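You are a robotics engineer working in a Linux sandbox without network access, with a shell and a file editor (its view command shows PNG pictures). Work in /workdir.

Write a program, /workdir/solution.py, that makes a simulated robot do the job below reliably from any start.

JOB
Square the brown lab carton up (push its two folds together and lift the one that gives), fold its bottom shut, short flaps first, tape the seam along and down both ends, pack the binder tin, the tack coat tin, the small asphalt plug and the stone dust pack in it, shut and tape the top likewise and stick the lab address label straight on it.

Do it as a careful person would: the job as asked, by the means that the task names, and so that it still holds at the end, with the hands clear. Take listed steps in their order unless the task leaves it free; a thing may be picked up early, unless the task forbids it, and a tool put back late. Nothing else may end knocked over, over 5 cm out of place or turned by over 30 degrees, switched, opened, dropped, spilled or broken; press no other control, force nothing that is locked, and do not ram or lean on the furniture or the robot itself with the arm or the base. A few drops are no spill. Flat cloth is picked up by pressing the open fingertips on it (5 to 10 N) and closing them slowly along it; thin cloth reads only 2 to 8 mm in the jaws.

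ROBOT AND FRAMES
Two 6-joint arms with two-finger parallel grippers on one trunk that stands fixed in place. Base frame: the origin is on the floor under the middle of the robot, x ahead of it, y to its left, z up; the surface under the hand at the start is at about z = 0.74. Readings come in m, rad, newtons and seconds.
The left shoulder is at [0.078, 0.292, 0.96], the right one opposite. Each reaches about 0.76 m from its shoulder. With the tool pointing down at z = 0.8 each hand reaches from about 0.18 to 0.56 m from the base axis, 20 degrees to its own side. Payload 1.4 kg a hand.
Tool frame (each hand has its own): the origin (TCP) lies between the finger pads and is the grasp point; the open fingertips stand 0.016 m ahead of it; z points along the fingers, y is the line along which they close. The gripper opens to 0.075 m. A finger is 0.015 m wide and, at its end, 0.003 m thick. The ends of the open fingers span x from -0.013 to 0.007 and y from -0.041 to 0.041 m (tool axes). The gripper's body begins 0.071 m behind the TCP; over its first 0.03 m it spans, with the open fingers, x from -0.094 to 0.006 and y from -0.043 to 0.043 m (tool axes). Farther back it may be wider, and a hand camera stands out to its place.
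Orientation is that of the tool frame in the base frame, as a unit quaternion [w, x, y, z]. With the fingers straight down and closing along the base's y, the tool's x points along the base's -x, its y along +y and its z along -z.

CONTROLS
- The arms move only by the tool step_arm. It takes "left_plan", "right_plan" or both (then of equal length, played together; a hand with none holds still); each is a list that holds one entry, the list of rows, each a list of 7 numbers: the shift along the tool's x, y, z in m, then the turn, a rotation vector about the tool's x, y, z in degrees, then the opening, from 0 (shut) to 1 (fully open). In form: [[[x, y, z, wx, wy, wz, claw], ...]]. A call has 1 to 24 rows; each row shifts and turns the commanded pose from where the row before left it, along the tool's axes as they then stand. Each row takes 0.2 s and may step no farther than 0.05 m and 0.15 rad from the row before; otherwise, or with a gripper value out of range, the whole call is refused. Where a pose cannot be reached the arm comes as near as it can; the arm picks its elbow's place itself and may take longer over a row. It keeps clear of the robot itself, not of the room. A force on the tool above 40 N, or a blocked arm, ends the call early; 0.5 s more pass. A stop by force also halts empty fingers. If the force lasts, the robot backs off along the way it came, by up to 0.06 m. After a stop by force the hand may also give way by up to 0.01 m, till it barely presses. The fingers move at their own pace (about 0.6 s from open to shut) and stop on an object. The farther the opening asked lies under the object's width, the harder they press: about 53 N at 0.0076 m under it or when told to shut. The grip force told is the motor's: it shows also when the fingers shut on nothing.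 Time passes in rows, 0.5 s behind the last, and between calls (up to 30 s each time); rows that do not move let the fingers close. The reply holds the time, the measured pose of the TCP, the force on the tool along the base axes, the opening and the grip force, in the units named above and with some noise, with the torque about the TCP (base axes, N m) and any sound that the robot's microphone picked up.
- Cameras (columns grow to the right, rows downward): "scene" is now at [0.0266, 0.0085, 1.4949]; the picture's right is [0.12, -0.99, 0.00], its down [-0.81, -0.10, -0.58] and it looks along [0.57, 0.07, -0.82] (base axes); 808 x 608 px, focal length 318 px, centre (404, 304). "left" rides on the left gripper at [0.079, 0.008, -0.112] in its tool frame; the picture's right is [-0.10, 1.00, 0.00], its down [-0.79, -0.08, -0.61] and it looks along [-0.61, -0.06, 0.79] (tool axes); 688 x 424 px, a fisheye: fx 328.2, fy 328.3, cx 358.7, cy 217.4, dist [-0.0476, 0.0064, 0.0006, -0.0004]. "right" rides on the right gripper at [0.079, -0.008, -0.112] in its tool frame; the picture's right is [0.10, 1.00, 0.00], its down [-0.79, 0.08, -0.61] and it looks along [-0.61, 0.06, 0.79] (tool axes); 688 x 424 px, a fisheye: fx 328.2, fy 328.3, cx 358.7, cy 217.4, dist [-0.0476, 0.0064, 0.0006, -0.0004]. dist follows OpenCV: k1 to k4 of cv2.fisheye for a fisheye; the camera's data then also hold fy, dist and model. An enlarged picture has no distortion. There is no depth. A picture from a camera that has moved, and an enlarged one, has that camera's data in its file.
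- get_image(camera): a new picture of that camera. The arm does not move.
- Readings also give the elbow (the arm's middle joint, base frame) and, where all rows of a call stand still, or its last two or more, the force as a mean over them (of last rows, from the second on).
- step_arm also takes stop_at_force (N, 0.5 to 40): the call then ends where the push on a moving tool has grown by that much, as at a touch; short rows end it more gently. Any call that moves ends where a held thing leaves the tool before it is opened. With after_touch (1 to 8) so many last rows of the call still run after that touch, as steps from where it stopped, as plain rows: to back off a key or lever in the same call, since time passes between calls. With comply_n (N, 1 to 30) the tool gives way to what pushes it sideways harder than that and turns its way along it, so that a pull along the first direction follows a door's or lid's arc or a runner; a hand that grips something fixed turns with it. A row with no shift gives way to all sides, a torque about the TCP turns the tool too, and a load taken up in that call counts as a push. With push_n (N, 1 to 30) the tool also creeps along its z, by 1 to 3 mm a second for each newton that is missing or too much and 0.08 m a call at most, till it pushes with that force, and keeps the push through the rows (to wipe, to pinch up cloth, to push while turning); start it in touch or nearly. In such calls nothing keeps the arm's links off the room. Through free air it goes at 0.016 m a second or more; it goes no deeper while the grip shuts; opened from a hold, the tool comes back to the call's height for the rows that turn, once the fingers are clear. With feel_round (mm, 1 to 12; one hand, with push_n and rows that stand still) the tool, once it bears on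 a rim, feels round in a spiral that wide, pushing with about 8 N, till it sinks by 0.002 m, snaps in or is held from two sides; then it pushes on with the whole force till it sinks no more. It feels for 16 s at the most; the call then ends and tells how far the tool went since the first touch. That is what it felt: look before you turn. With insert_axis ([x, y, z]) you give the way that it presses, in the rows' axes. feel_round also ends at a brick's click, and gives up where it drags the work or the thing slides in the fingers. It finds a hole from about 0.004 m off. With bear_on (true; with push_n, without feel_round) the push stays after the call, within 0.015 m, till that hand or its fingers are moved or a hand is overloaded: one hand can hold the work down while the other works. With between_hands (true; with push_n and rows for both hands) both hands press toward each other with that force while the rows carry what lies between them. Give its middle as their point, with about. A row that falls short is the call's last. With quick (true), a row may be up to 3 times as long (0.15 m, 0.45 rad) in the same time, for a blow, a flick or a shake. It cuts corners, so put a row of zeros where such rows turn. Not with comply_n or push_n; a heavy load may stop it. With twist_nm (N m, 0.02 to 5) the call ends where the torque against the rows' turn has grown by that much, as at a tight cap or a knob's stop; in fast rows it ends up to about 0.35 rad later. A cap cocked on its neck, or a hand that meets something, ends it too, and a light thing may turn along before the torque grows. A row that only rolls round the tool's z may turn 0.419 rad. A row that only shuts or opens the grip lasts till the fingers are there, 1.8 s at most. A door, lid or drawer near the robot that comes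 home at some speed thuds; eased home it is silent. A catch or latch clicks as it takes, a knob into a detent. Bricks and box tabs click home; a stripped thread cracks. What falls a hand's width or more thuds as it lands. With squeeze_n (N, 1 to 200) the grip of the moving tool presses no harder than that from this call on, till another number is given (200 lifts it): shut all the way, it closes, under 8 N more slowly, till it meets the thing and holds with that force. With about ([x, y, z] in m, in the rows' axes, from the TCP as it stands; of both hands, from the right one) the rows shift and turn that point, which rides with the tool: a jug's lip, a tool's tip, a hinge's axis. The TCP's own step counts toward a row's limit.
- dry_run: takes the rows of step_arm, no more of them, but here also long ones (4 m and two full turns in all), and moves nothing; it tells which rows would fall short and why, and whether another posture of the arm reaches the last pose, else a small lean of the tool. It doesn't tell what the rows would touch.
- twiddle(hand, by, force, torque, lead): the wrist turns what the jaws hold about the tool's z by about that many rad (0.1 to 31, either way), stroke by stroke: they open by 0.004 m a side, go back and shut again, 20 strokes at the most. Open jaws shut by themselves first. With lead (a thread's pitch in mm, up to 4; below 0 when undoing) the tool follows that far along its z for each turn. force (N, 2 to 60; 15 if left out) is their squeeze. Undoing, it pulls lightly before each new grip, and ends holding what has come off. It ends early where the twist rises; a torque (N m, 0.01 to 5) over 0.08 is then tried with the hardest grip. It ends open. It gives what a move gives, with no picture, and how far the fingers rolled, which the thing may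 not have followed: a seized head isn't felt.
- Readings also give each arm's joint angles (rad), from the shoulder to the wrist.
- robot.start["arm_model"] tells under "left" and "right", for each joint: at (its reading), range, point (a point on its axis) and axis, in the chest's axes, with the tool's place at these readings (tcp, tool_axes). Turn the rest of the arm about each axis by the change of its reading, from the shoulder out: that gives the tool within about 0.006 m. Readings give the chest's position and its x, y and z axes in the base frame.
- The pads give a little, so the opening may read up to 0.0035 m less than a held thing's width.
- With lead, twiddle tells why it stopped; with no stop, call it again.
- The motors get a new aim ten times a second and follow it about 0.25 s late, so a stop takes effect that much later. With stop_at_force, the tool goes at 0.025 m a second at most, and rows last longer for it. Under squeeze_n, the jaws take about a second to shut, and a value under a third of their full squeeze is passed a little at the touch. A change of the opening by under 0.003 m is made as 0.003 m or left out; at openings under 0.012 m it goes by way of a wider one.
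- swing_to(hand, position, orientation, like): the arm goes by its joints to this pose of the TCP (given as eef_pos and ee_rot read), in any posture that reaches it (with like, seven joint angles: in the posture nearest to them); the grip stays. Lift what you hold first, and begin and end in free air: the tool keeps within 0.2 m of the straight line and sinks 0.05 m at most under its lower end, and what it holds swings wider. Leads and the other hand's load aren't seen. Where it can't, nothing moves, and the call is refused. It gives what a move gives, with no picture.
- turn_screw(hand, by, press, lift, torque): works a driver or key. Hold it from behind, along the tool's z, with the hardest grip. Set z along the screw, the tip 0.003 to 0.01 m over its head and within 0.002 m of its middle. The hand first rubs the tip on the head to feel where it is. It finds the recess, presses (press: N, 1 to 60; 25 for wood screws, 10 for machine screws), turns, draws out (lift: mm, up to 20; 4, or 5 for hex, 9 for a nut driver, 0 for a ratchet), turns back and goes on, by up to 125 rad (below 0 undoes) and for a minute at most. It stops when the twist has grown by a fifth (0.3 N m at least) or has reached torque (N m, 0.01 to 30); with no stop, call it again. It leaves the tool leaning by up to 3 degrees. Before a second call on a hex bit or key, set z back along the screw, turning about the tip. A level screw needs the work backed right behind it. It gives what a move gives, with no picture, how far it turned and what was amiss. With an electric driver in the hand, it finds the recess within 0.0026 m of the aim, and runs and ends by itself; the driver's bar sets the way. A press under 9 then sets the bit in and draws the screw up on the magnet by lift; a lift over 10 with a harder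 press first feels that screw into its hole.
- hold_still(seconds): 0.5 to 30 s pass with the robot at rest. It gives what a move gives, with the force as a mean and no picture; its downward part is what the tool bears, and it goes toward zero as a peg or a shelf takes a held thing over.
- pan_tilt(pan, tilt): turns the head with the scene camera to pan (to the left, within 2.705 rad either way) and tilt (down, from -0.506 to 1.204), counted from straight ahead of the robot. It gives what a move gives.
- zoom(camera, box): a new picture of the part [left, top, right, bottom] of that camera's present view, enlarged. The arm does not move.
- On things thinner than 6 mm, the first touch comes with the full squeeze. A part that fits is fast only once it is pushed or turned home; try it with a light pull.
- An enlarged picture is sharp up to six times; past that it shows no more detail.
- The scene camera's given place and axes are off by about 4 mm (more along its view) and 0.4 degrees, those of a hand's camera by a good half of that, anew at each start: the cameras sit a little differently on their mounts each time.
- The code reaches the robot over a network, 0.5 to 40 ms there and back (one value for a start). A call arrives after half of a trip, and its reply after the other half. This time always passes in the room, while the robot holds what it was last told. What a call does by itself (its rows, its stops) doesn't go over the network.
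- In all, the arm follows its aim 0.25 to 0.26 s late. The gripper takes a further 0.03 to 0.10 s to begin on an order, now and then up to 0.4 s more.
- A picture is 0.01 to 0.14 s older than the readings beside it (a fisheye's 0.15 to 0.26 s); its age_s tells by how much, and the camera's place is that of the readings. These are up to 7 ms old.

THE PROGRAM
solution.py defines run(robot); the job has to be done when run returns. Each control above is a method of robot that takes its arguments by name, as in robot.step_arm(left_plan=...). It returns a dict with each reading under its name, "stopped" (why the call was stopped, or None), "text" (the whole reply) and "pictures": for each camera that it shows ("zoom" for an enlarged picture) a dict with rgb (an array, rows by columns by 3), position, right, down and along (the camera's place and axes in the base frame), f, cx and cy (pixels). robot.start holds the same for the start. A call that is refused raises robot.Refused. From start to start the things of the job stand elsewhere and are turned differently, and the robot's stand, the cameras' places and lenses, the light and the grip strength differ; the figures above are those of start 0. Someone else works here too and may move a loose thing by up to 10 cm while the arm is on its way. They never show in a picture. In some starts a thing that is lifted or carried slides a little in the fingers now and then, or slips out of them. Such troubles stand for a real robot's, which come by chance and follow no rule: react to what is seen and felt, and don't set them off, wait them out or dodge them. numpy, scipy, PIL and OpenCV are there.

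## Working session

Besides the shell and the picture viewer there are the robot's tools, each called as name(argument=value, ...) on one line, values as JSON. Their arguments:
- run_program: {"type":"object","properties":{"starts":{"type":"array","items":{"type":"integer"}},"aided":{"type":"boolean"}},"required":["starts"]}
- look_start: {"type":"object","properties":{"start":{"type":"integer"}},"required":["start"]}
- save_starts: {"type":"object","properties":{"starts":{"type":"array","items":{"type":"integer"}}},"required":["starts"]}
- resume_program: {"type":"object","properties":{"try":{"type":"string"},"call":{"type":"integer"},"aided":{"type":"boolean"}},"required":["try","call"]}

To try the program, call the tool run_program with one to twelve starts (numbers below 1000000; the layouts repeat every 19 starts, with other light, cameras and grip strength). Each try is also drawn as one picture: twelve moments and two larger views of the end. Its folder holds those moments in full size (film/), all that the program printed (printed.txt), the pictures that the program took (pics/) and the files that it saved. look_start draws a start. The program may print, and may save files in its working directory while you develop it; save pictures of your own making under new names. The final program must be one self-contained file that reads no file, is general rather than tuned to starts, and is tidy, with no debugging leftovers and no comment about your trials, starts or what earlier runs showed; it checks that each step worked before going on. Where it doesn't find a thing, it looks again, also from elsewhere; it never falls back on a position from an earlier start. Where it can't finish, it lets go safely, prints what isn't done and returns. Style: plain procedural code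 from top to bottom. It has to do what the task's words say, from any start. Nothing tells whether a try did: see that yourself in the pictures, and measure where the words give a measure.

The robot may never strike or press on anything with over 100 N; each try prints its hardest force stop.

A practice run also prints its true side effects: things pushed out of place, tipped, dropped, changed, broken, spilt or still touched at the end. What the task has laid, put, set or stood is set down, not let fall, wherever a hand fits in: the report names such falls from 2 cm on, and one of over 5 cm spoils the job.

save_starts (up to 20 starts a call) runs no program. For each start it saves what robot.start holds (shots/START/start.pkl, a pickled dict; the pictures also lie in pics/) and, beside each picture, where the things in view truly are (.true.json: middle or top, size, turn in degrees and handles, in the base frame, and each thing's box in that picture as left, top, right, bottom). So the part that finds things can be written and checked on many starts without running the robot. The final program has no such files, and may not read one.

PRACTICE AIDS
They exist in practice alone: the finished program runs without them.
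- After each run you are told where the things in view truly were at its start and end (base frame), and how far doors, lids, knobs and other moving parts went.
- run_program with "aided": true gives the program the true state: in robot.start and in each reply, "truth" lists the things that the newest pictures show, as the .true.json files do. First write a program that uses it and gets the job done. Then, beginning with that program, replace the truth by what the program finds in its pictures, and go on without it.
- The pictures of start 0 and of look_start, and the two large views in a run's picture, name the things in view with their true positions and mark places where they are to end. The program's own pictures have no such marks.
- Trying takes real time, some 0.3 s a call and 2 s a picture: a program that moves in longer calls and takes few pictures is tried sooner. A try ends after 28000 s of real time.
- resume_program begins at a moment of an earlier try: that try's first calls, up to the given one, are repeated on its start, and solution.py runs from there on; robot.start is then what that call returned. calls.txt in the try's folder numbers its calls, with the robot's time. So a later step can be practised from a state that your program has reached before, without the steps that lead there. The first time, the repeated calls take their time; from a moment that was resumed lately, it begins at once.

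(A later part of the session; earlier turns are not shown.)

View /tmp/s.png

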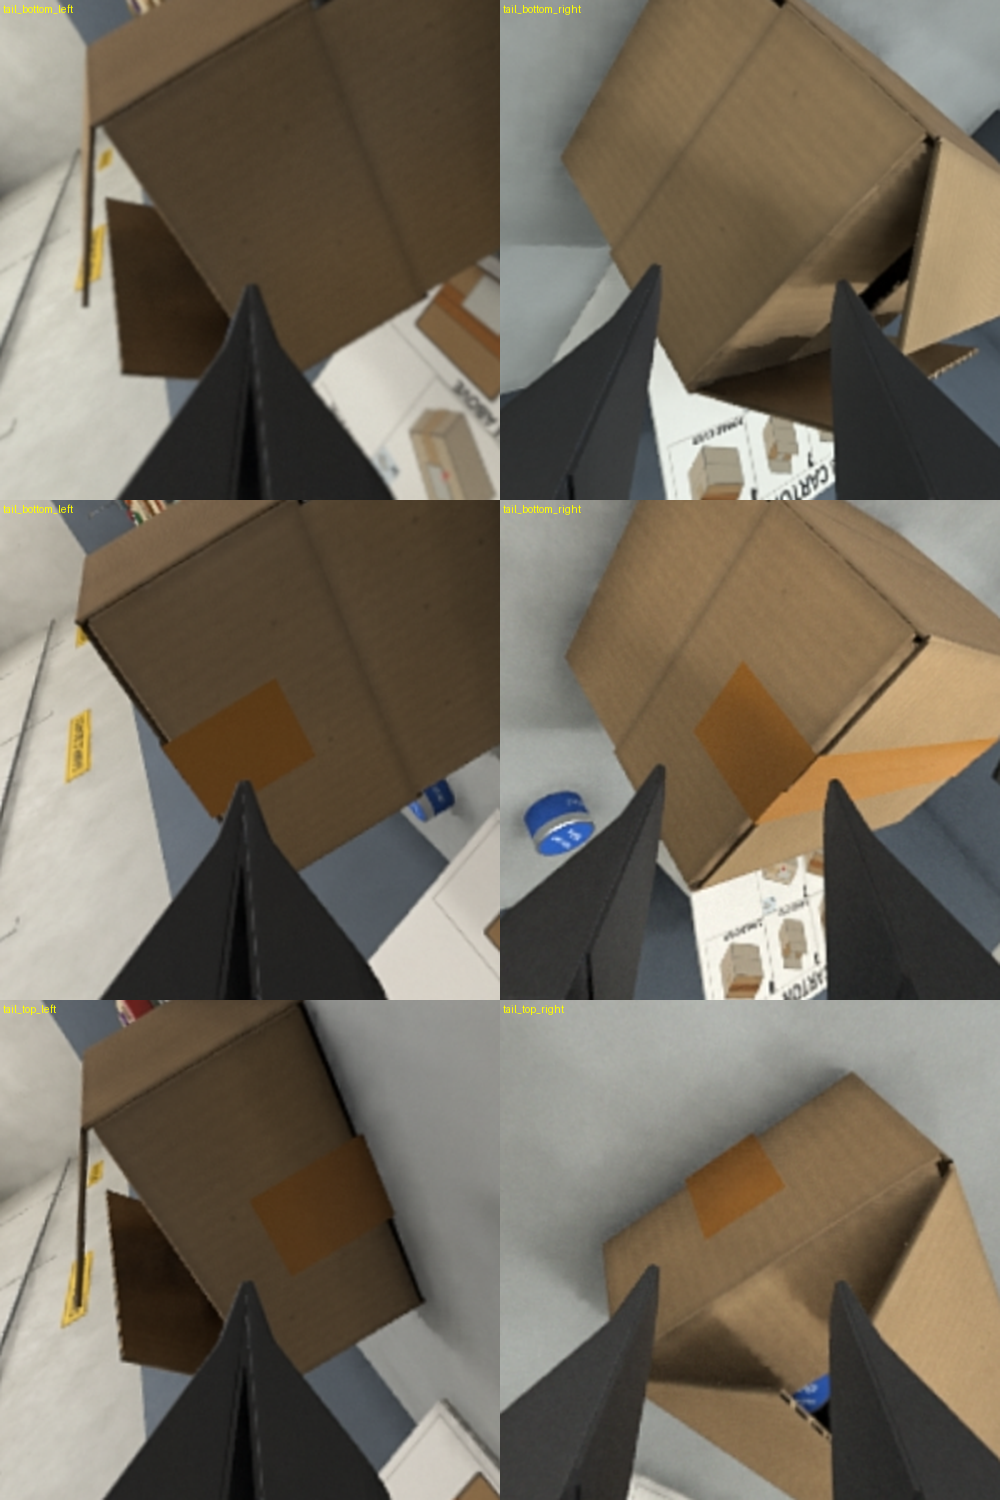

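```bash
cd /workdir && ls && wc -l src/*.py && cat dev/build.sh && cat dev/harness.py
```

```text
__pycache__
dev
pics
runs
shots
solution.py
src
start0
  216 src/10_base.py
  134 src/20_shapes.py
  127 src/24_room.py
  149 src/26_motion.py
  177 src/30_pictures.py
  227 src/40_finding.py
  139 src/50_calibrate.py
  212 src/60_handling.py
  156 src/65_squaring.py
  129 src/70_turning.py
  171 src/75_closing.py
  150 src/80_packing.py
  115 src/85_label.py
   58 src/90_run.py
 2160 total
#!/bin/bash
# build.sh        -> self-contained solution.py
# build.sh dev X  -> the same with dev/harness.py appended (X = python lines to add)
cd /workdir; cat src/[0-9]*.py > solution.py
if [ "$1" = dev ]; then { echo; echo "$2"; cat dev/harness.py; } >> solution.py; fi
python3 -m py_compile solution.py && wc -l solution.py
import pickle as _pickle, time as _time, os as _os, sys as _sys, builtins as _b, traceback as _tb
np.set_printoptions(precision=3,suppress=True,linewidth=220)
_G=globals(); TRACE=_G.get('TRACE',()); RESUME=_G.get('RESUME'); LAST=_G.get('LAST',99); ONLY=_G.get('ONLY')
_N=[0]; _TRUTH={}
def print(*a,**k):
    with open('log.txt','a') as f: _b.print('%d %.0f'%(_N[0],S.reply['time']),*a,**k,file=f)
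_solve=solve_errors
def solve_errors(reference,pictures):
    _pickle.dump((reference,pictures,S.things,S.overview,S.table,_TRUTH),open('calib.pkl','wb'))
    r=_solve(reference,pictures); print('solved',len(r[2]),(r[0]['scene']*1000).round(1),*[(np.degrees(r[0][h][:6]).round(1),(r[0][h][6:]*1000).round(0)) for h in SIDE])
    return r
_ask=ask
def ask(control,**kw):
    r=_ask(control,**kw); _N[0]+=1
    for t in r.get('truth') or []: _TRUTH[t['name']]=dict(t,n=_N[0])
    h=[l for l in r['text'].split('\n') if l.startswith('heard')]
    if any('thud' in l for l in h): print('  !!',*h)
    if r.get('stopped') and 'stop_at_force' not in kw: print('  !! stopped',r['stopped'])
    return r
def _t(n,age=3):
    t=_TRUTH.get(n); return t if t and t['n']>=_N[0]-age else None
def _g(p):
    """truth -> the program's frame"""
    p=np.array(p,float); a,d=getattr(S,'gauge',(0,np.zeros(2))); return rot(Z,a)@p+[*d,0]
_find=find_things
def find_things():
    _find(); P=[(th.at,_TRUTH[_NAME.get(n,n)]['centre'][:2]) for n,th in S.things.items() if n in LOOKS and _NAME.get(n,n) in _TRUTH]
    if len(P)>2:
        A,B=np.array(P).transpose(1,0,2); a,b=A-A.mean(0),B-B.mean(0); ang=np.degrees(np.arctan2((b[:,0]*a[:,1]-b[:,1]*a[:,0]).sum(),(a*b).sum()))
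        S.gauge=(ang,A.mean(0)-rot(Z,ang)[:2,:2]@B.mean(0)); print('  gauge %.2f'%ang,((A.mean(0)-B.mean(0))*1000).round(1),[((x-_g([*y,0])[:2])*1000).round().tolist() for x,y in P])
def _carton():
    g=lambda n:_t(('brown lab carton '+n).strip()); l,r,f,b=g('left wall'),g('right wall'),g(''),g('back wall'); s=''; c=yaw=None
    if l and r:
        l,r=np.array(l['centre']),np.array(r['centre']); c=(l+r)/2; yaw=heading(r-l)
    elif f and b: c=(np.array(f['centre'])+b['centre'])/2; yaw=f['yaw']
    elif f and (l or r):
        w=l or r; yaw=f['yaw']; c=np.array(w['centre'])+(1 if l else -1)*0.127*toward(yaw)
    a=lambda n:'%.0f'%g(n)['now'] if g(n) else '-'
    s='wall %s bot %s top %s'%(a('left wall') if g('left wall') else a('right wall'),*[','.join(a(f'{n} {e} flap') for n in('left','right','back','front')) for e in('bottom','top')])
    if l is not None and r is not None: s='L%s R%s '%(_g(l),_g(r))*('carry_carton' in FINE)+s
    return (None,None,s) if c is None else (_g(c),yaw+getattr(S,'gauge',[0])[0],s)
_NAME={'gun':'red tape gun','label':'lab address label','feeder':'label feeder'}
def _err(name,th):
    t=_t(_NAME.get(name,name))
    if not t or not th: return '%s %s'%(name,None if not th else th.at.round(3))
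    return '%s err %s %s'%(name,((th.at-_g(t['centre'])[:2])*1000).round(1),'%.1f'%((th.yaw-t['yaw']-90*(name=='label')+90)%180-90) if name in('gun','label',PACK) else '')
_match=match; _M=[None]; _MS=[]
def match(*a,**k):
    _M[0]=_match(*a,**k); _MS.append(_M[0]); return _M[0]
_see=see_carton
def see_carton(*a,**k):
    try: th=_see(*a,**k)
    except Trouble: print('  see_carton failed',max(_MS[-max(1,len(a)):],key=lambda m:m.score),_carton()); raise
    c,yaw,s=_carton()
    print('  carton',th.stance,th.at.round(3),'%.1f fold %.1f'%(th.yaw,th.fold),'share %.2f'%max(_MS[-max(1,len(a)):],key=lambda m:m.score).share,*(('err',((th.at-c[:2])*1000).round(1),'%.1f'%((th.yaw-yaw+90)%180-90)) if c is not None else ()),s); return th
_refine=refine
def refine(name,picture,guess):
    th=_refine(name,picture,guess)
    if picture is not S.overview: print('  seen',picture.camera,_err(name,th),'share %.2f vis %.2f'%(_M[0].share,_M[0].visible))
    return th
_regauge=regauge_gun
def regauge_gun():
    try: _regauge()
    finally: print('  regauge',_M[0].numbers,'%.2f'%_M[0].share)
_choose=choose
def brief(o):
    if isinstance(o,SimpleNamespace): return '(%.2f %.2f %.0f)'%(*o.at[:2],o.yaw)
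    if isinstance(o,np.ndarray): return str(o.round(3)) if o.ndim==1 else 'z'+str(o[:,2].round(2))
    if isinstance(o,(tuple,list)): return '['+' '.join(map(brief,o))+']'
    return str(o)
def choose(options,measure,what,*a):
    o=_choose(options,measure,what,*a); print('  choose',what,brief(o),'%.0f'%(1000*min(measure(o)))); return o
_play=play
FINE=_G.get('FINE',{})
def play(paths,**k):
    fine=[FINE[f.name] for f in _tb.extract_stack() if f.name in FINE]; n=max(map(len,paths.values()))
    if fine and n>fine[0] and not any(f.name in('travel','park') for f in _tb.extract_stack()):
        for i in range(0,n,fine[0]): play({h:p[i:i+fine[0]] or p[-1:] for h,p in paths.items()},**k)
        return
    try: r=_play(paths,**k)
    except Trouble:
        print('  !! at',[(f.name,f.lineno) for f in _tb.extract_stack()][-4:-1],*[(h,tip(h),S.reply[h+'_force']) for h in SIDE]); ask('get_image',camera='scene'); raise
    st=[f for f in _tb.extract_stack() if f.name in TRACE]
    if st and not any(f.name in('travel','park') for f in _tb.extract_stack()):
        ask('get_image',camera='scene'); c,yaw,s=_carton(); o=''
        for h in paths:
            p,R=pose(h); o+=' %s tip %s off %s F %s w %.3f'%(h[0],tip(h),((p-S.aim[h][0])*1000).round(0),np.round(S.reply[h+'_force']),width(h))
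            if st[-1].name=='carry_carton': o=o[:o.rindex(' off')]+' y%.0f F%.0f'%(R[1,1]*100,S.reply[h+'_force'][1])
            if S.held[h] and (t:=_t(_NAME.get(S.held[h].name,S.held[h].name))): o+=' %s %s y%s t%s'%(S.held[h].name[:3],_g(t['centre']),t['yaw'],t['tilt'])
        if 'label' in st[-1].name and (t:=_t('lab address label',1)): s='lab %s y%.1f t%s %s'%(_g(t['centre']),t['yaw']+S.gauge[0],t['tilt'],t['foot_top_z'])
        print('   ',st[-1].name[:6],st[-1].lineno,o,'|',None if c is None else c.round(3),None if yaw is None else round(yaw,1),s,S.heard[-30:].replace('heard: ',''))
    return r
def _tails(tag):
    park(); see_carton(); centre,u,v=frame(); pics={}
    for hand,side in SIDE.items():
        target=centre-side*LONG/2*u+0.02*Z
        stop=next(viewpoints(hand,target,unit(-side*u+0.8*Z-0.3*v),0.2,0.3),None)
        if stop: travel({hand:stop}); wait(0.5); pics[hand]=aimed(photo(hand),target,0.12,300); cv2.imwrite('tail_%s_%s.png'%(tag,hand),pics[hand].rgb[...,::-1].astype(np.uint8))
    _pickle.dump((pics,S.things['carton']),open('tail_%s.pkl'%tag,'wb')); park()
def _state(): return {k:v for k,v in vars(S).items() if k not in('robot','reply')}
def run(robot):
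    first=0
    global RESUME
    if isinstance(RESUME,list):
        def _when(r):
            n=_pickle.load(open('/workdir/runs/%s/ckpt%d.pkl'%r,'rb'))['calls']
            return next(float(l.split()[1]) for l in open('/workdir/runs/%s/calls.txt'%r[0]) if l.split()[0]==str(n))
        RESUME=min(RESUME,key=lambda r:abs(_when(r)-robot.start['time']))
    if RESUME:
        vars(S).update(_pickle.load(open('/workdir/runs/%s/ckpt%d.pkl'%RESUME,'rb'))); S.robot,S.reply=robot,robot.start; first=RESUME[1]; _N[0]=S.calls
    else: begin(robot)
    steps=list(enumerate(STEPS))[first:LAST+1] if not ONLY else [(n,STEPS[n] if isinstance(n,int) else n) for n in ONLY if not isinstance(n,int) or n>=first]
    for k,(number,(what,step,*arguments)) in enumerate(steps):
        number=number if isinstance(number,int) else 50+k
        S.calls=_N[0]; _pickle.dump(_state(),open('ckpt%d.pkl'%number,'wb')); print('== step',number,what,'cpu %.0f'%_time.process_time())
        try: ok=attempt(_G[step.__name__] if not isinstance(step,str) else _G[step],*arguments)
        except Exception: print(_tb.format_exc()); _b.print('CRASH in',what); return
        if ok and what.startswith('tape') and _G.get('TAILS'):
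            try: _tails(what.split()[-1])
            except Exception: print(_tb.format_exc())
        if not ok: print('FAILED',what); _b.print('FAILED',what); return
    S.calls=_N[0]; _pickle.dump(_state(),open('ckpt%d.pkl'%(number+1),'wb')); print('== end')
    park(); ask('get_image',camera='scene'); print(_carton())
```

```bash
cd /workdir && cat src/75_closing.py
```

```text
# ---------------------------------------------------------------- folding the flaps

def set_flaps(**angles):
    carton = S.things["carton"]
    note("carton", changed(carton, upper=tuple(angles.get(name, old) for name, old in zip(("left", "right", "near", "far"), carton.upper))))


def fold_short_flaps():
    """Both at once and far into the carton, so that they spring back to level."""
    centre, u, _ = frame()
    hinges = {hand: centre - side * LONG / 2 * u + (WALL / 2 - BOARD) * Z for hand, side in SIDE.items()}

    def fingers(angle, force=0.0, off=0.0, steep=78):
        poses = {}
        for hand, side in SIDE.items():
            along, out = cos(angle) * Z + sin(angle) * side * u, sin(angle) * Z - cos(angle) * side * u
            R = leaning(side * u, -Z, np.interp(angle, (0, 110, 150), (40, 60, steep))) @ rot(Z, 180)
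            touch = hinges[hand] + np.interp(angle, (90, 150), (0.06, 0.048)) * along + (0.003 + off) * out
            poses[hand] = pushing(hand, tip_at(touch, R, TIP_EDGE), -force * out, touch)
        return poses

    travel(fingers(0, off=0.03), 0.0)
    move(together(*(fingers(angle, np.interp(angle, (30, 120), (0, 6))) for angle in (*range(0, 131, 10), 137))))
    wait(8)
    reached = [(tip(hand) - hinges[hand]) @ np.column_stack([Z, side * u]) for hand, side in SIDE.items()]
    move(together(*(fingers(angle, steep=68) for angle in range(130, 59, -10))))
    move(together({hand: moved(pose, 0.05 * Z) for hand, pose in fingers(60).items()}), 0.015)
    if min(heading(way) % 360 for way in reached) < 135:
        raise Trouble("the short flaps did not go down far enough")
    note("carton", changed(S.things["carton"], fold=90.0))
    set_flaps(left=90, right=90)


def fold_long_flap(name):
    """Both hands bear on the flap's edge and roll it down; it springs back half the way."""
    carton = see_carton()
    centre, u, v = frame()
    inward = v if name == "near" else -v
    hinge = centre + WALL / 2 * Z - (SHORT + BOARD) / 2 * inward
    pitch, bearing = (-2, np.array([-0.02, 0.005, -0.013])) if name == "near" else (28, np.array([0.01, 0.012, -0.028]))

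    def fingers(angle, force=0.0, up=0.0):
        poses, slant = {}, min(8, 90 - angle)
        for hand, side in SIDE.items():
            touch = hinge + FLAP * (cos(angle) * Z + sin(angle) * inward) + up * Z - 0.055 * side * u
            rest = tip_at(touch, rot(v, -50 * side) @ tool(carton.yaw + 90, pitch), bearing * (1, side, 1))
            poses[hand] = pushing(hand, rest, force * (sin(slant) * inward - cos(slant) * Z), touch)
        return poses

    travel(fingers(0, up=0.035), 0.0)
    move(together(fingers(0), fingers(0, 6)), 0.008)
    move(together(*(fingers(angle, 8) for angle in np.linspace(0, 90, 13)[1:])), 0.007)
    wait(6)
    short = min(tip(hand)[2] - tip_of(flat)[2] for hand, flat in fingers(90).items())
    move(together(fingers(90), *(fingers(angle, up=0.012) for angle in (80, 70, 60, 50)), fingers(40, up=0.04)), 0.015)
    if short > 0.025:
        set_flaps(left=60, right=60)
        raise Trouble(f"the {name} long flap did not go down")
    set_flaps(**{name: 50})


def fold_flaps():
    bring_carton(work_places)
    if min(S.things["carton"].upper[:2]) < 90:
        fold_short_flaps()
    for k, name in ((2, "near"), (3, "far")):
        if S.things["carton"].upper[k] < 50:
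            park()
            fold_long_flap(name)


# ---------------------------------------------------------------- taping

ROLLER_RADIUS = 0.013
ABOVE = forward("left", np.array([-0.55, -0.15, 1.35, 0.3, -0.2, 1.5]))  # clear of the gun's way


def gun_pose(point, yaw, lead, force=np.zeros(3)):
    """The right hand's aim for the roller to be at a point, the handle leading it leftward by an angle."""
    load = S.held["right"]
    roller = load.grasp[1].T @ (level(load.thing.at, GUN_Z) + rot(Z, load.thing.yaw) @ GUN_ROLLER - load.grasp[0])
    R = axes(sin(lead) * toward(yaw) - cos(lead) * Z, toward(yaw + 90)) @ tool(load.thing.yaw - 180).T @ load.grasp[1]
    return pushing("right", (point - R @ roller, R), force, point)


def hold_long_flaps():
    """A left finger on each long flap keeps the seam shut. Gives the hand's pose without the push."""
    centre, u, _ = frame()
    rest = choose([tip_at(centre + (WALL / 2 + BOARD) * Z - back * u, leaning(u, -Z, lean) @ rot(Z, 180))
                   for back, lean in ((0.06, 55), (0.07, 50), (0.075, 44))],
                  lambda rest: [freedom("left", moved(rest, 0.075 * Z))], "hold the long flaps", 0.03)
    travel({"left": moved(rest, 0.075 * Z)}, OPEN)
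    for height, force in ((0.035, 0), (0.03, 10), (0.015, 14), (0, 17)):
        move({"left": [pushing("left", moved(rest, height * Z), -force * Z)]}, 0.008)
    if pose("left")[0][2] > rest[0][2] + 0.012:
        raise Trouble("the long flaps do not shut")
    return rest


def tape_seam():
    """Up the right wall, along the seam and down the left wall; then the tape is drawn over the blade."""
    locate("gun")
    bring_carton(taping_places, 0.014)
    take_gun(taping_grasp(S.things["gun"]))
    regauge_gun()
    lift("right")
    rest = hold_long_flaps()
    resting = S.things["carton"]
    carton = see_carton(changed(resting, upper=SHUT))
    note("carton", changed(carton, upper=resting.upper))
    centre, u, v = frame()
    top, wall = WALL / 2 + BOARD + ROLLER_RADIUS, LONG / 2 + BOARD + ROLLER_RADIUS

    def gun(along, height, lead, force=np.zeros(3)):
        return gun_pose(centre + along * u + height * Z - 0.002 * v, carton.yaw, lead, force)

    def press(height, lead):
        return gun(0.003 - wall, top + height, lead, 6 * u - 0.5 * Z)

    def roll(step, *stops):
        move({"right": list(stops)}, step, 0.05)
        check_load("right")

    def brace(style, up=0.0, force=0.0):
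        point = centre + (WALL / 2 + BOARD + up) * Z + style[0] * u + style[1] * v
        return pushing("left", tip_at(point, tool(heading(point - base("left")), 27, 103, style[2])), -force * (Z + u / 4))

    def measures(option):
        lead, *style = option
        yield room("right", gun(-0.165, top - 0.075, lead), obstacles(["carton"])) + 0.015
        for left, right in product((brace(style, 0, 12), brace(style, 0.03)), (gun(-0.157, top - 0.021, lead), press(-0.071, lead))):
            yield min(between_arms({"left": left, "right": right}, loads=False), 0.4 * freedom("left", left))
        yield between_arms({"left": brace(style), "right": gun(-0.15, top - 0.021, lead)}) + 0.01

    lead, *style = choose(product((85, 92, 78, 98, 70), (-0.02, -0.045, 0), (-0.012, -0.035, 0.035), (-20, -10)),
                          measures, "tape the left wall", 0.028)
    halfway = choose((0.02, 0.03, 0.04, 0.05), lambda along: [between_arms(
        {"left": S.aim["left"], "right": gun(along, top, -5, -9 * Z - u)}, loads=False)], "tape the seam", -0.004, -0.012)
    travel({"right": gun(wall + 0.035, -0.005, -5)})
    regauge_gun()
    S.heard = ""
    roll(0.006, gun(wall, -0.005, -5, -4 * u))
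    roll(0.004, gun(wall, 0.035, -5, 0.5 * Z - 4 * u), gun(wall - 0.004, top + 0.003, -5, 0.5 * Z - 1.5 * u))
    roll(0.005, gun(0.118, top + 0.008, -5))
    roll(0.005, gun(0.118, top, -5, -8 * Z))
    roll(0.006, gun(halfway, top, -5, -9 * Z - u))
    if "rip" not in S.heard:
        raise Trouble("the tape did not stick to the carton")
    note("carton", carton)
    move({"left": [moved(rest, 0.01 * Z), moved(rest, 0.06 * Z - 0.05 * u)]}, 0.012)
    travel({"left": ABOVE}, 0.0)
    roll(0.008, gun(-0.04, top, 35, -8 * Z - u))
    roll(0.008, gun(-0.105, top, min(lead, 85), -6 * Z))
    roll(0.004, gun(-0.15, top - 0.003, lead, -3.5 * Z))
    roll(0.004, gun(-0.157, top - 0.021, lead))
    travel({"left": brace(style, 0.03)})
    move({"left": [brace(style), brace(style, 0, 12)]}, 0.008)
    roll(0.004, gun(-0.152, top - 0.043, lead))
    roll(0.004, press(-0.043, lead))
    roll(0.004, press(-0.071, lead))
    roll(0.006, gun(-0.165, top - 0.075, lead))
    move({"left": [brace(style, 0.03)]})
    park("left")
    roll(0.012, gun(-0.175, 0.01, 35), gun(-0.17, 0.11, 22))
    roll(0.03, gun(0.1, 0.11, 0))
    if "snap" not in S.heard:
        raise Trouble("the tape was not cut")
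    regauge_gun()
    put_down("right", S.held["right"].thing)
```

```bash
cd /workdir && cat src/10_base.py src/26_motion.py
```

```text
"""Square up the lab carton, tape its bottom, pack it, tape its top and label it.

Lengths are in metres, forces in newtons, joint angles in radians and all other angles in degrees.
A pose is a pair of a position and a rotation matrix. The carton's axes are u (along its seam, to
the robot's right) and v (across the seam, away from the robot).
"""
from contextlib import suppress
from itertools import product, repeat
from types import SimpleNamespace

import cv2
import numpy as np
from scipy.optimize import least_squares
from scipy.spatial.distance import cdist
from scipy.spatial.transform import Rotation

X, Y, Z = np.eye(3)
TABLE = 0.74
SIDE = {"left": 1.0, "right": -1.0}
OTHER = {"left": "right", "right": "left"}
OPEN = 0.075

S = SimpleNamespace()  # what is known of the robot and the table


class Trouble(Exception):
    """A step did not work."""


# ---------------------------------------------------------------- geometry

def unit(v):
    return np.asarray(v, float) / np.linalg.norm(v)


def cos(angle):
    return np.cos(np.radians(angle))


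def sin(angle):
    return np.sin(np.radians(angle))


def cross(a, b):
    return np.array([a[1] * b[2] - a[2] * b[1], a[2] * b[0] - a[0] * b[2], a[0] * b[1] - a[1] * b[0]])


def rot(axis, angle):
    x, y, z = unit(axis)
    k = np.array([[0, -z, y], [z, 0, -x], [-y, x, 0]])
    return np.eye(3) + sin(angle) * k + (1 - cos(angle)) * k @ k


def rotvec(R):
    return Rotation.from_matrix(R).as_rotvec()


def turned(vector):
    return Rotation.from_rotvec(vector).as_matrix()


def heading(v):
    return np.degrees(np.arctan2(v[1], v[0]))


def toward(angle):
    return np.array([cos(angle), sin(angle), 0.0])


def level(p, z):
    return np.array([p[0], p[1], z])


def apart(a, b):
    """Distance in the table's plane."""
    return float(np.hypot(a[0] - b[0], a[1] - b[1]))


def between(a, b, share):
    return a[0] + (b[0] - a[0]) * share, a[1] @ turned(rotvec(a[1].T @ b[1]) * share)


def tool(azimuth=0.0, pitch=0.0, roll=0.0, yaw=0.0):
    """Fingers down with the camera toward the robot, then pitched forward, swung left and rolled."""
    return rot(Z, azimuth) @ rot(Y, -pitch) @ np.diag([-1.0, 1, -1]) @ rot(X, -yaw) @ rot(Z, roll)


def axes(x, z):
    return np.column_stack([x, cross(z, x), z])


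def leaning(inward, along, angle):
    """Fingers that point into a wall and lean along it by an angle, the camera toward the wall."""
    return axes(sin(angle) * inward - cos(angle) * along, cos(angle) * inward + sin(angle) * along)


# ---------------------------------------------------------------- the arms' kinematics

LOW = np.array([-2.583, -1.535, 0.035, -1.535, -1.535, -2.059])
HIGH = np.array([2.583, 2.059, 3.054, 1.535, 1.535, 2.059])
UPPER, FORE, FORE_BEND, WRIST, HAND, CRANK = 0.2639, 0.2522, 0.2402, 0.074, 0.1662, 0.044
STIFFNESS = np.array([80, 80, 80, 10, 10, 10.0])  # of the motors, N m per rad
GIVE = np.array([0, 0.0015, 0.0015, 0.012, 0.012, 0.012])  # between motor and link, rad per N m


def base(hand):
    return np.array([0.06, 0.3 * SIDE[hand], 0.96])


def chain(hand, q):
    """The tool's pose, and a point and an axis for each joint."""
    out = np.array([np.cos(q[0]), np.sin(q[0]), 0.0])
    side = np.array([-out[1], out[0], 0.0])
    pitch = q[1] + q[2] + q[3]
    upper, fore, last, below = (out * np.sin(a) + Z * np.cos(a)
                                for a in (q[1], q[1] + q[2] - FORE_BEND, pitch, pitch + np.pi / 2))
    shoulder = base(hand) + 0.02 * out
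    elbow = shoulder + UPPER * upper
    wrist = elbow + FORE * fore
    knuckle = wrist + WRIST * last
    z = last * np.cos(q[4]) + side * np.sin(q[4])
    x = below * np.cos(q[5]) + cross(z, below) * np.sin(q[5])
    return ((knuckle + HAND * z + CRANK * x, axes(x, z)),
            np.array([base(hand), shoulder, elbow, wrist, knuckle, knuckle]),
            np.array([Z, side, side, side, -below, z]))


def forward(hand, q):
    return chain(hand, q)[0]


def inverse(hand, pose):
    """Joint angles for a pose; beyond its reach the arm is left stretched."""
    p, R = pose
    x, z = R[:, 0], R[:, 2]
    knuckle = p - HAND * z - CRANK * x - base(hand)
    azimuth = np.arctan2(knuckle[1], knuckle[0])
    out = np.array([np.cos(azimuth), np.sin(azimuth), 0.0])
    yaw = np.arcsin(np.clip(z[1] * out[0] - z[0] * out[1], -1, 1))
    pitch = (np.arctan2(z @ out, z[2]) + np.pi / 4) % (2 * np.pi) - np.pi / 4
    below = out * np.cos(pitch) - Z * np.sin(pitch)
    roll = np.arctan2(x @ cross(z, below), x @ below)
    a, b = knuckle @ out - 0.02 - WRIST * np.sin(pitch), knuckle[2] - WRIST * np.cos(pitch)
    bend = np.arccos(np.clip((a * a + b * b - UPPER ** 2 - FORE ** 2) / (2 * UPPER * FORE), -1, 1))
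    shoulder = np.arctan2(a, b) - np.arctan2(FORE * np.sin(bend), UPPER + FORE * np.cos(bend))
    return np.array([azimuth, shoulder, bend + FORE_BEND, pitch - shoulder - bend - FORE_BEND, yaw, roll])


def levers(hand, q, point):
    """How a point on the hand moves with each joint, a row per joint."""
    _, origins, pivots = chain(hand, q)
    return np.cross(pivots, point - origins)


def sag(hand, q):
    """How far each link hangs off its motor under the arm's own weight."""
    (p, R), origins, pivots = chain(hand, q)
    centres = np.array([origins[1:3].mean(0), origins[2:4].mean(0), origins[4], p + R @ [-0.03, 0, -0.1]])
    carried = np.array([[1, 1, .35, .65]] * 2 + [[0, 1, .35, .65], [0, 0, .35, .65]] + [[0, 0, 0, .65]] * 2)
    moments = carried @ centres - carried.sum(1)[:, None] * origins
    return -9.81 * GIVE * (pivots[:, 0] * moments[:, 1] - pivots[:, 1] * moments[:, 0])


def true_pose(hand, q, error):
    """Where the tool is when the motors read q, given the six joints' and the base's errors."""
    p, R = forward(hand, q + error[:6] + sag(hand, q))
    return p + error[6:9], R


def motor_angles(hand, pose):
    """What the motors must read for the tool to be truly at a pose."""
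    q = inverse(hand, (pose[0] - S.error[hand][6:9], pose[1]))
    return q - S.error[hand][:6] - sag(hand, q)


def freedom(hand, pose):
    """How far the nearest joint is from its limit; below zero the pose is out of reach."""
    q = inverse(hand, (pose[0] - S.error[hand][6:9], pose[1]))
    stretch = 0.5 * (q[2] - FORE_BEND - 0.15)
    q = q - S.error[hand][:6]
    return min((q - LOW).min(), (HIGH - q).min(), stretch)


def eased(hand, pose):
    """Where the wrist can't bend far enough for a pose, the fingers' pitch gives way and their place stays."""
    p, R = pose
    for _ in range(6):
        q = inverse(hand, (p - S.error[hand][6:9], R)) - S.error[hand][:6]
        if q[3] < HIGH[3] - 0.035:
            break
        R = turned(0.65 * (q[3] - HIGH[3] + 0.04) * np.array([np.sin(q[0]), -np.cos(q[0]), 0])) @ R
    return p, R


def pushing(hand, pose, force, point=None):
    """The aim that makes the soft arm, resting at a pose, push with a force at a point (the fingertips).
    An aim too far off would count as a blocked arm, which limits the force."""
    point = tip_of(pose) if point is None else point
    q = inverse(hand, eased(hand, pose))
    bend = levers(hand, q, point) @ force * (1 / STIFFNESS + GIVE)
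    return forward(hand, q + bend * 0.1 / max(0.1, np.linalg.norm(bend @ levers(hand, q, pose[0]))))


def tip_of(pose):
    return pose[0] + 0.016 * pose[1][:, 2]


def tip_at(point, R, offset=(0, 0, 0)):
    """The pose that puts the fingertips, or a spot beside them in tool axes, at a point."""
    return point - R @ (np.asarray(offset) + 0.016 * Z), R


def moved(pose, shift):
    return pose[0] + shift, pose[1]


# ---------------------------------------------------------------- driving the arms

PARK = {hand: (np.array([0.2, 0.52 * side, 1.05]), tool(55 * side, 20)) for hand, side in SIDE.items()}


def ask(control, **arguments):
    reply = getattr(S.robot, control)(**arguments)
    if "left_eef_pos" in reply:
        S.reply = reply
    S.heard += " ".join(line for line in reply["text"].split("\n") if line.startswith("heard"))
    return reply


def wait(seconds):
    for _ in range(int(np.ceil(seconds / 30))):
        ask("hold_still", seconds=seconds / np.ceil(seconds / 30))


def read_pose(reply, hand):
    return np.array(reply[hand + "_eef_pos"]), Rotation.from_quat(np.roll(reply[hand + "_ee_rot"], -1)).as_matrix()


def burden(hand, q):
    """The torques that the load in a hand puts on the joints."""
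    if not S.held[hand]:
        return np.zeros(6)
    p, R = forward(hand, q)
    return -S.held[hand].weight * levers(hand, q, p + R @ S.held[hand].centre)[:, 2]


def pose(hand):
    """Where the tool truly is."""
    q = inverse(hand, read_pose(S.reply, hand))
    return true_pose(hand, q + burden(hand, q) * GIVE, S.error[hand])


def tip(hand):
    return tip_of(pose(hand))


def width(hand):
    return S.reply[hand + "_grip_width"]


def command(hand, aim):
    """What to ask of the robot for the tool to get to an aim; never a joint's end or a stretched elbow."""
    q = motor_angles(hand, aim)
    q -= burden(hand, q) * (1 / STIFFNESS + GIVE)
    q += max(0, FORE_BEND + 0.16 - q[2]) * np.array([0, -0.5, 1, -0.5, 0, 0])
    return forward(hand, np.clip(q, LOW + 0.01, HIGH - 0.01))


def take_stock():
    """Rows are steps from the commanded pose, which a stop leaves unknown: set it to where the hands are."""
    for hand in SIDE:
        S.aim[hand] = pose(hand)
        p, R = S.sent[hand] = command(hand, S.aim[hand])
        with suppress(S.robot.Refused):
            ask("swing_to", hand=hand, position=p.tolist(), like=list(S.reply[hand + "_joint angles"]),
                orientation=np.roll(Rotation.from_matrix(R).as_quat(), 1).tolist())


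def play(paths, **options):
    """Send a pose per row for each hand."""
    rows = {hand: [] for hand in paths}
    for k in range(max(map(len, paths.values()))):
        aims = {hand: eased(hand, path[min(k, len(path) - 1)]) for hand, path in paths.items()}
        goals = {hand: command(hand, aim) for hand, aim in aims.items()}
        count = max(rows_between(S.sent[hand], goal, 0.049, 0.148) for hand, goal in goals.items())
        for hand, goal in goals.items():
            (p, R), whole = S.sent[hand], S.sent[hand]
            for q, Q in (between(whole, goal, (i + 1) / count) for i in range(count)):
                rows[hand].append([*(R.T @ (q - p)).tolist(), *np.degrees(rotvec(R.T @ Q)).tolist(), S.claw[hand] / OPEN])
                p, R = q, Q
            S.sent[hand], S.aim[hand] = goal, aims[hand]
    for k in range(0, max(map(len, rows.values())), 24):
        reply = ask("step_arm", **{hand + "_plan": [plan[k:k + 24]] for hand, plan in rows.items()}, **options)
        short = [line for line in reply["text"].split("\n") if "out of reach" in line or "would meet" in line]
        if reply["stopped"] or short:
            take_stock()
            raise Trouble(f"the move was stopped: {reply['stopped'] or short[0]}")


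def move(ways, step=0.01, turn=0.08, **options):
    """Both hands in step, in straight lines through their lists of poses."""
    paths, last = {hand: [] for hand in ways}, dict(S.aim)
    for poses in zip(*ways.values()):
        count = max(rows_between(last[hand], goal, step, turn) for hand, goal in zip(ways, poses))
        for hand, goal in zip(ways, poses):
            paths[hand] += [between(last[hand], goal, (k + 1) / count) for k in range(count)]
            last[hand] = goal
    play(paths, **options)


def together(*stops):
    """Ways for move() from poses that the hands are to pass at the same time."""
    return {hand: [stop[hand] for stop in stops] for hand in stops[0]}


def shift(hand, by, step=0.01):
    move({hand: [moved(S.aim[hand], by)]}, step)


def grip(hand, opening, **options):
    S.claw[hand] = opening
    play({hand: [S.aim[hand]] * 4}, **options)


def settle(goals, tolerance=0.0012):
    """Nudge the aims until the soft arms have truly got to these poses."""
    for _ in range(4):
        misses = {hand: (goal[0] - pose(hand)[0], goal[1] @ pose(hand)[1].T) for hand, goal in goals.items()}
        nudges = {hand: [(S.aim[hand][0] + way, turn @ S.aim[hand][1])] for hand, (way, turn) in misses.items()
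                  if np.abs(way).max() > tolerance}
        if not nudges:
            return
        if max(np.linalg.norm(way) for way, _ in misses.values()) > 0.03:
            raise Trouble("a hand is held up")
        move(nudges, 0.02)


def travel(goals, opening=None):
    """Through free air to a pose for one or both hands, together if they can't meet."""
    goals = {hand: eased(hand, goal) for hand, goal in goals.items()}
    for hand in goals:
        if opening is not None and not S.held[hand]:
            S.claw[hand] = opening
    if len(goals) == 2:
        paths = {hand: route(hand, S.aim[hand], goal) for hand, goal in goals.items()}
        if all(paths.values()):
            least = min(0.02, between_arms(S.aim) - 0.005, between_arms(goals) - 0.005)
            if all(between_arms({hand: path[min(k, len(path) - 1)] for hand, path in paths.items()}) > least
                   for k in range(max(map(len, paths.values())))):
                return play(paths)
    for order in (list(goals), list(goals)[::-1])[:len(goals)]:
        places, paths = dict(S.aim), {}
        for hand in order:
            paths[hand], places[hand] = route(hand, places[hand], goals[hand], places[OTHER[hand]]), goals[hand]
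        if all(paths.values()):
            return [play({hand: paths[hand]}) for hand in order]
    raise Trouble("no free way was found for the arm")


def park(*hands):
    away = {hand: PARK[hand] for hand in hands or SIDE if np.linalg.norm(S.aim[hand][0] - PARK[hand][0]) > 0.005}
    if away:
        travel(away)
```

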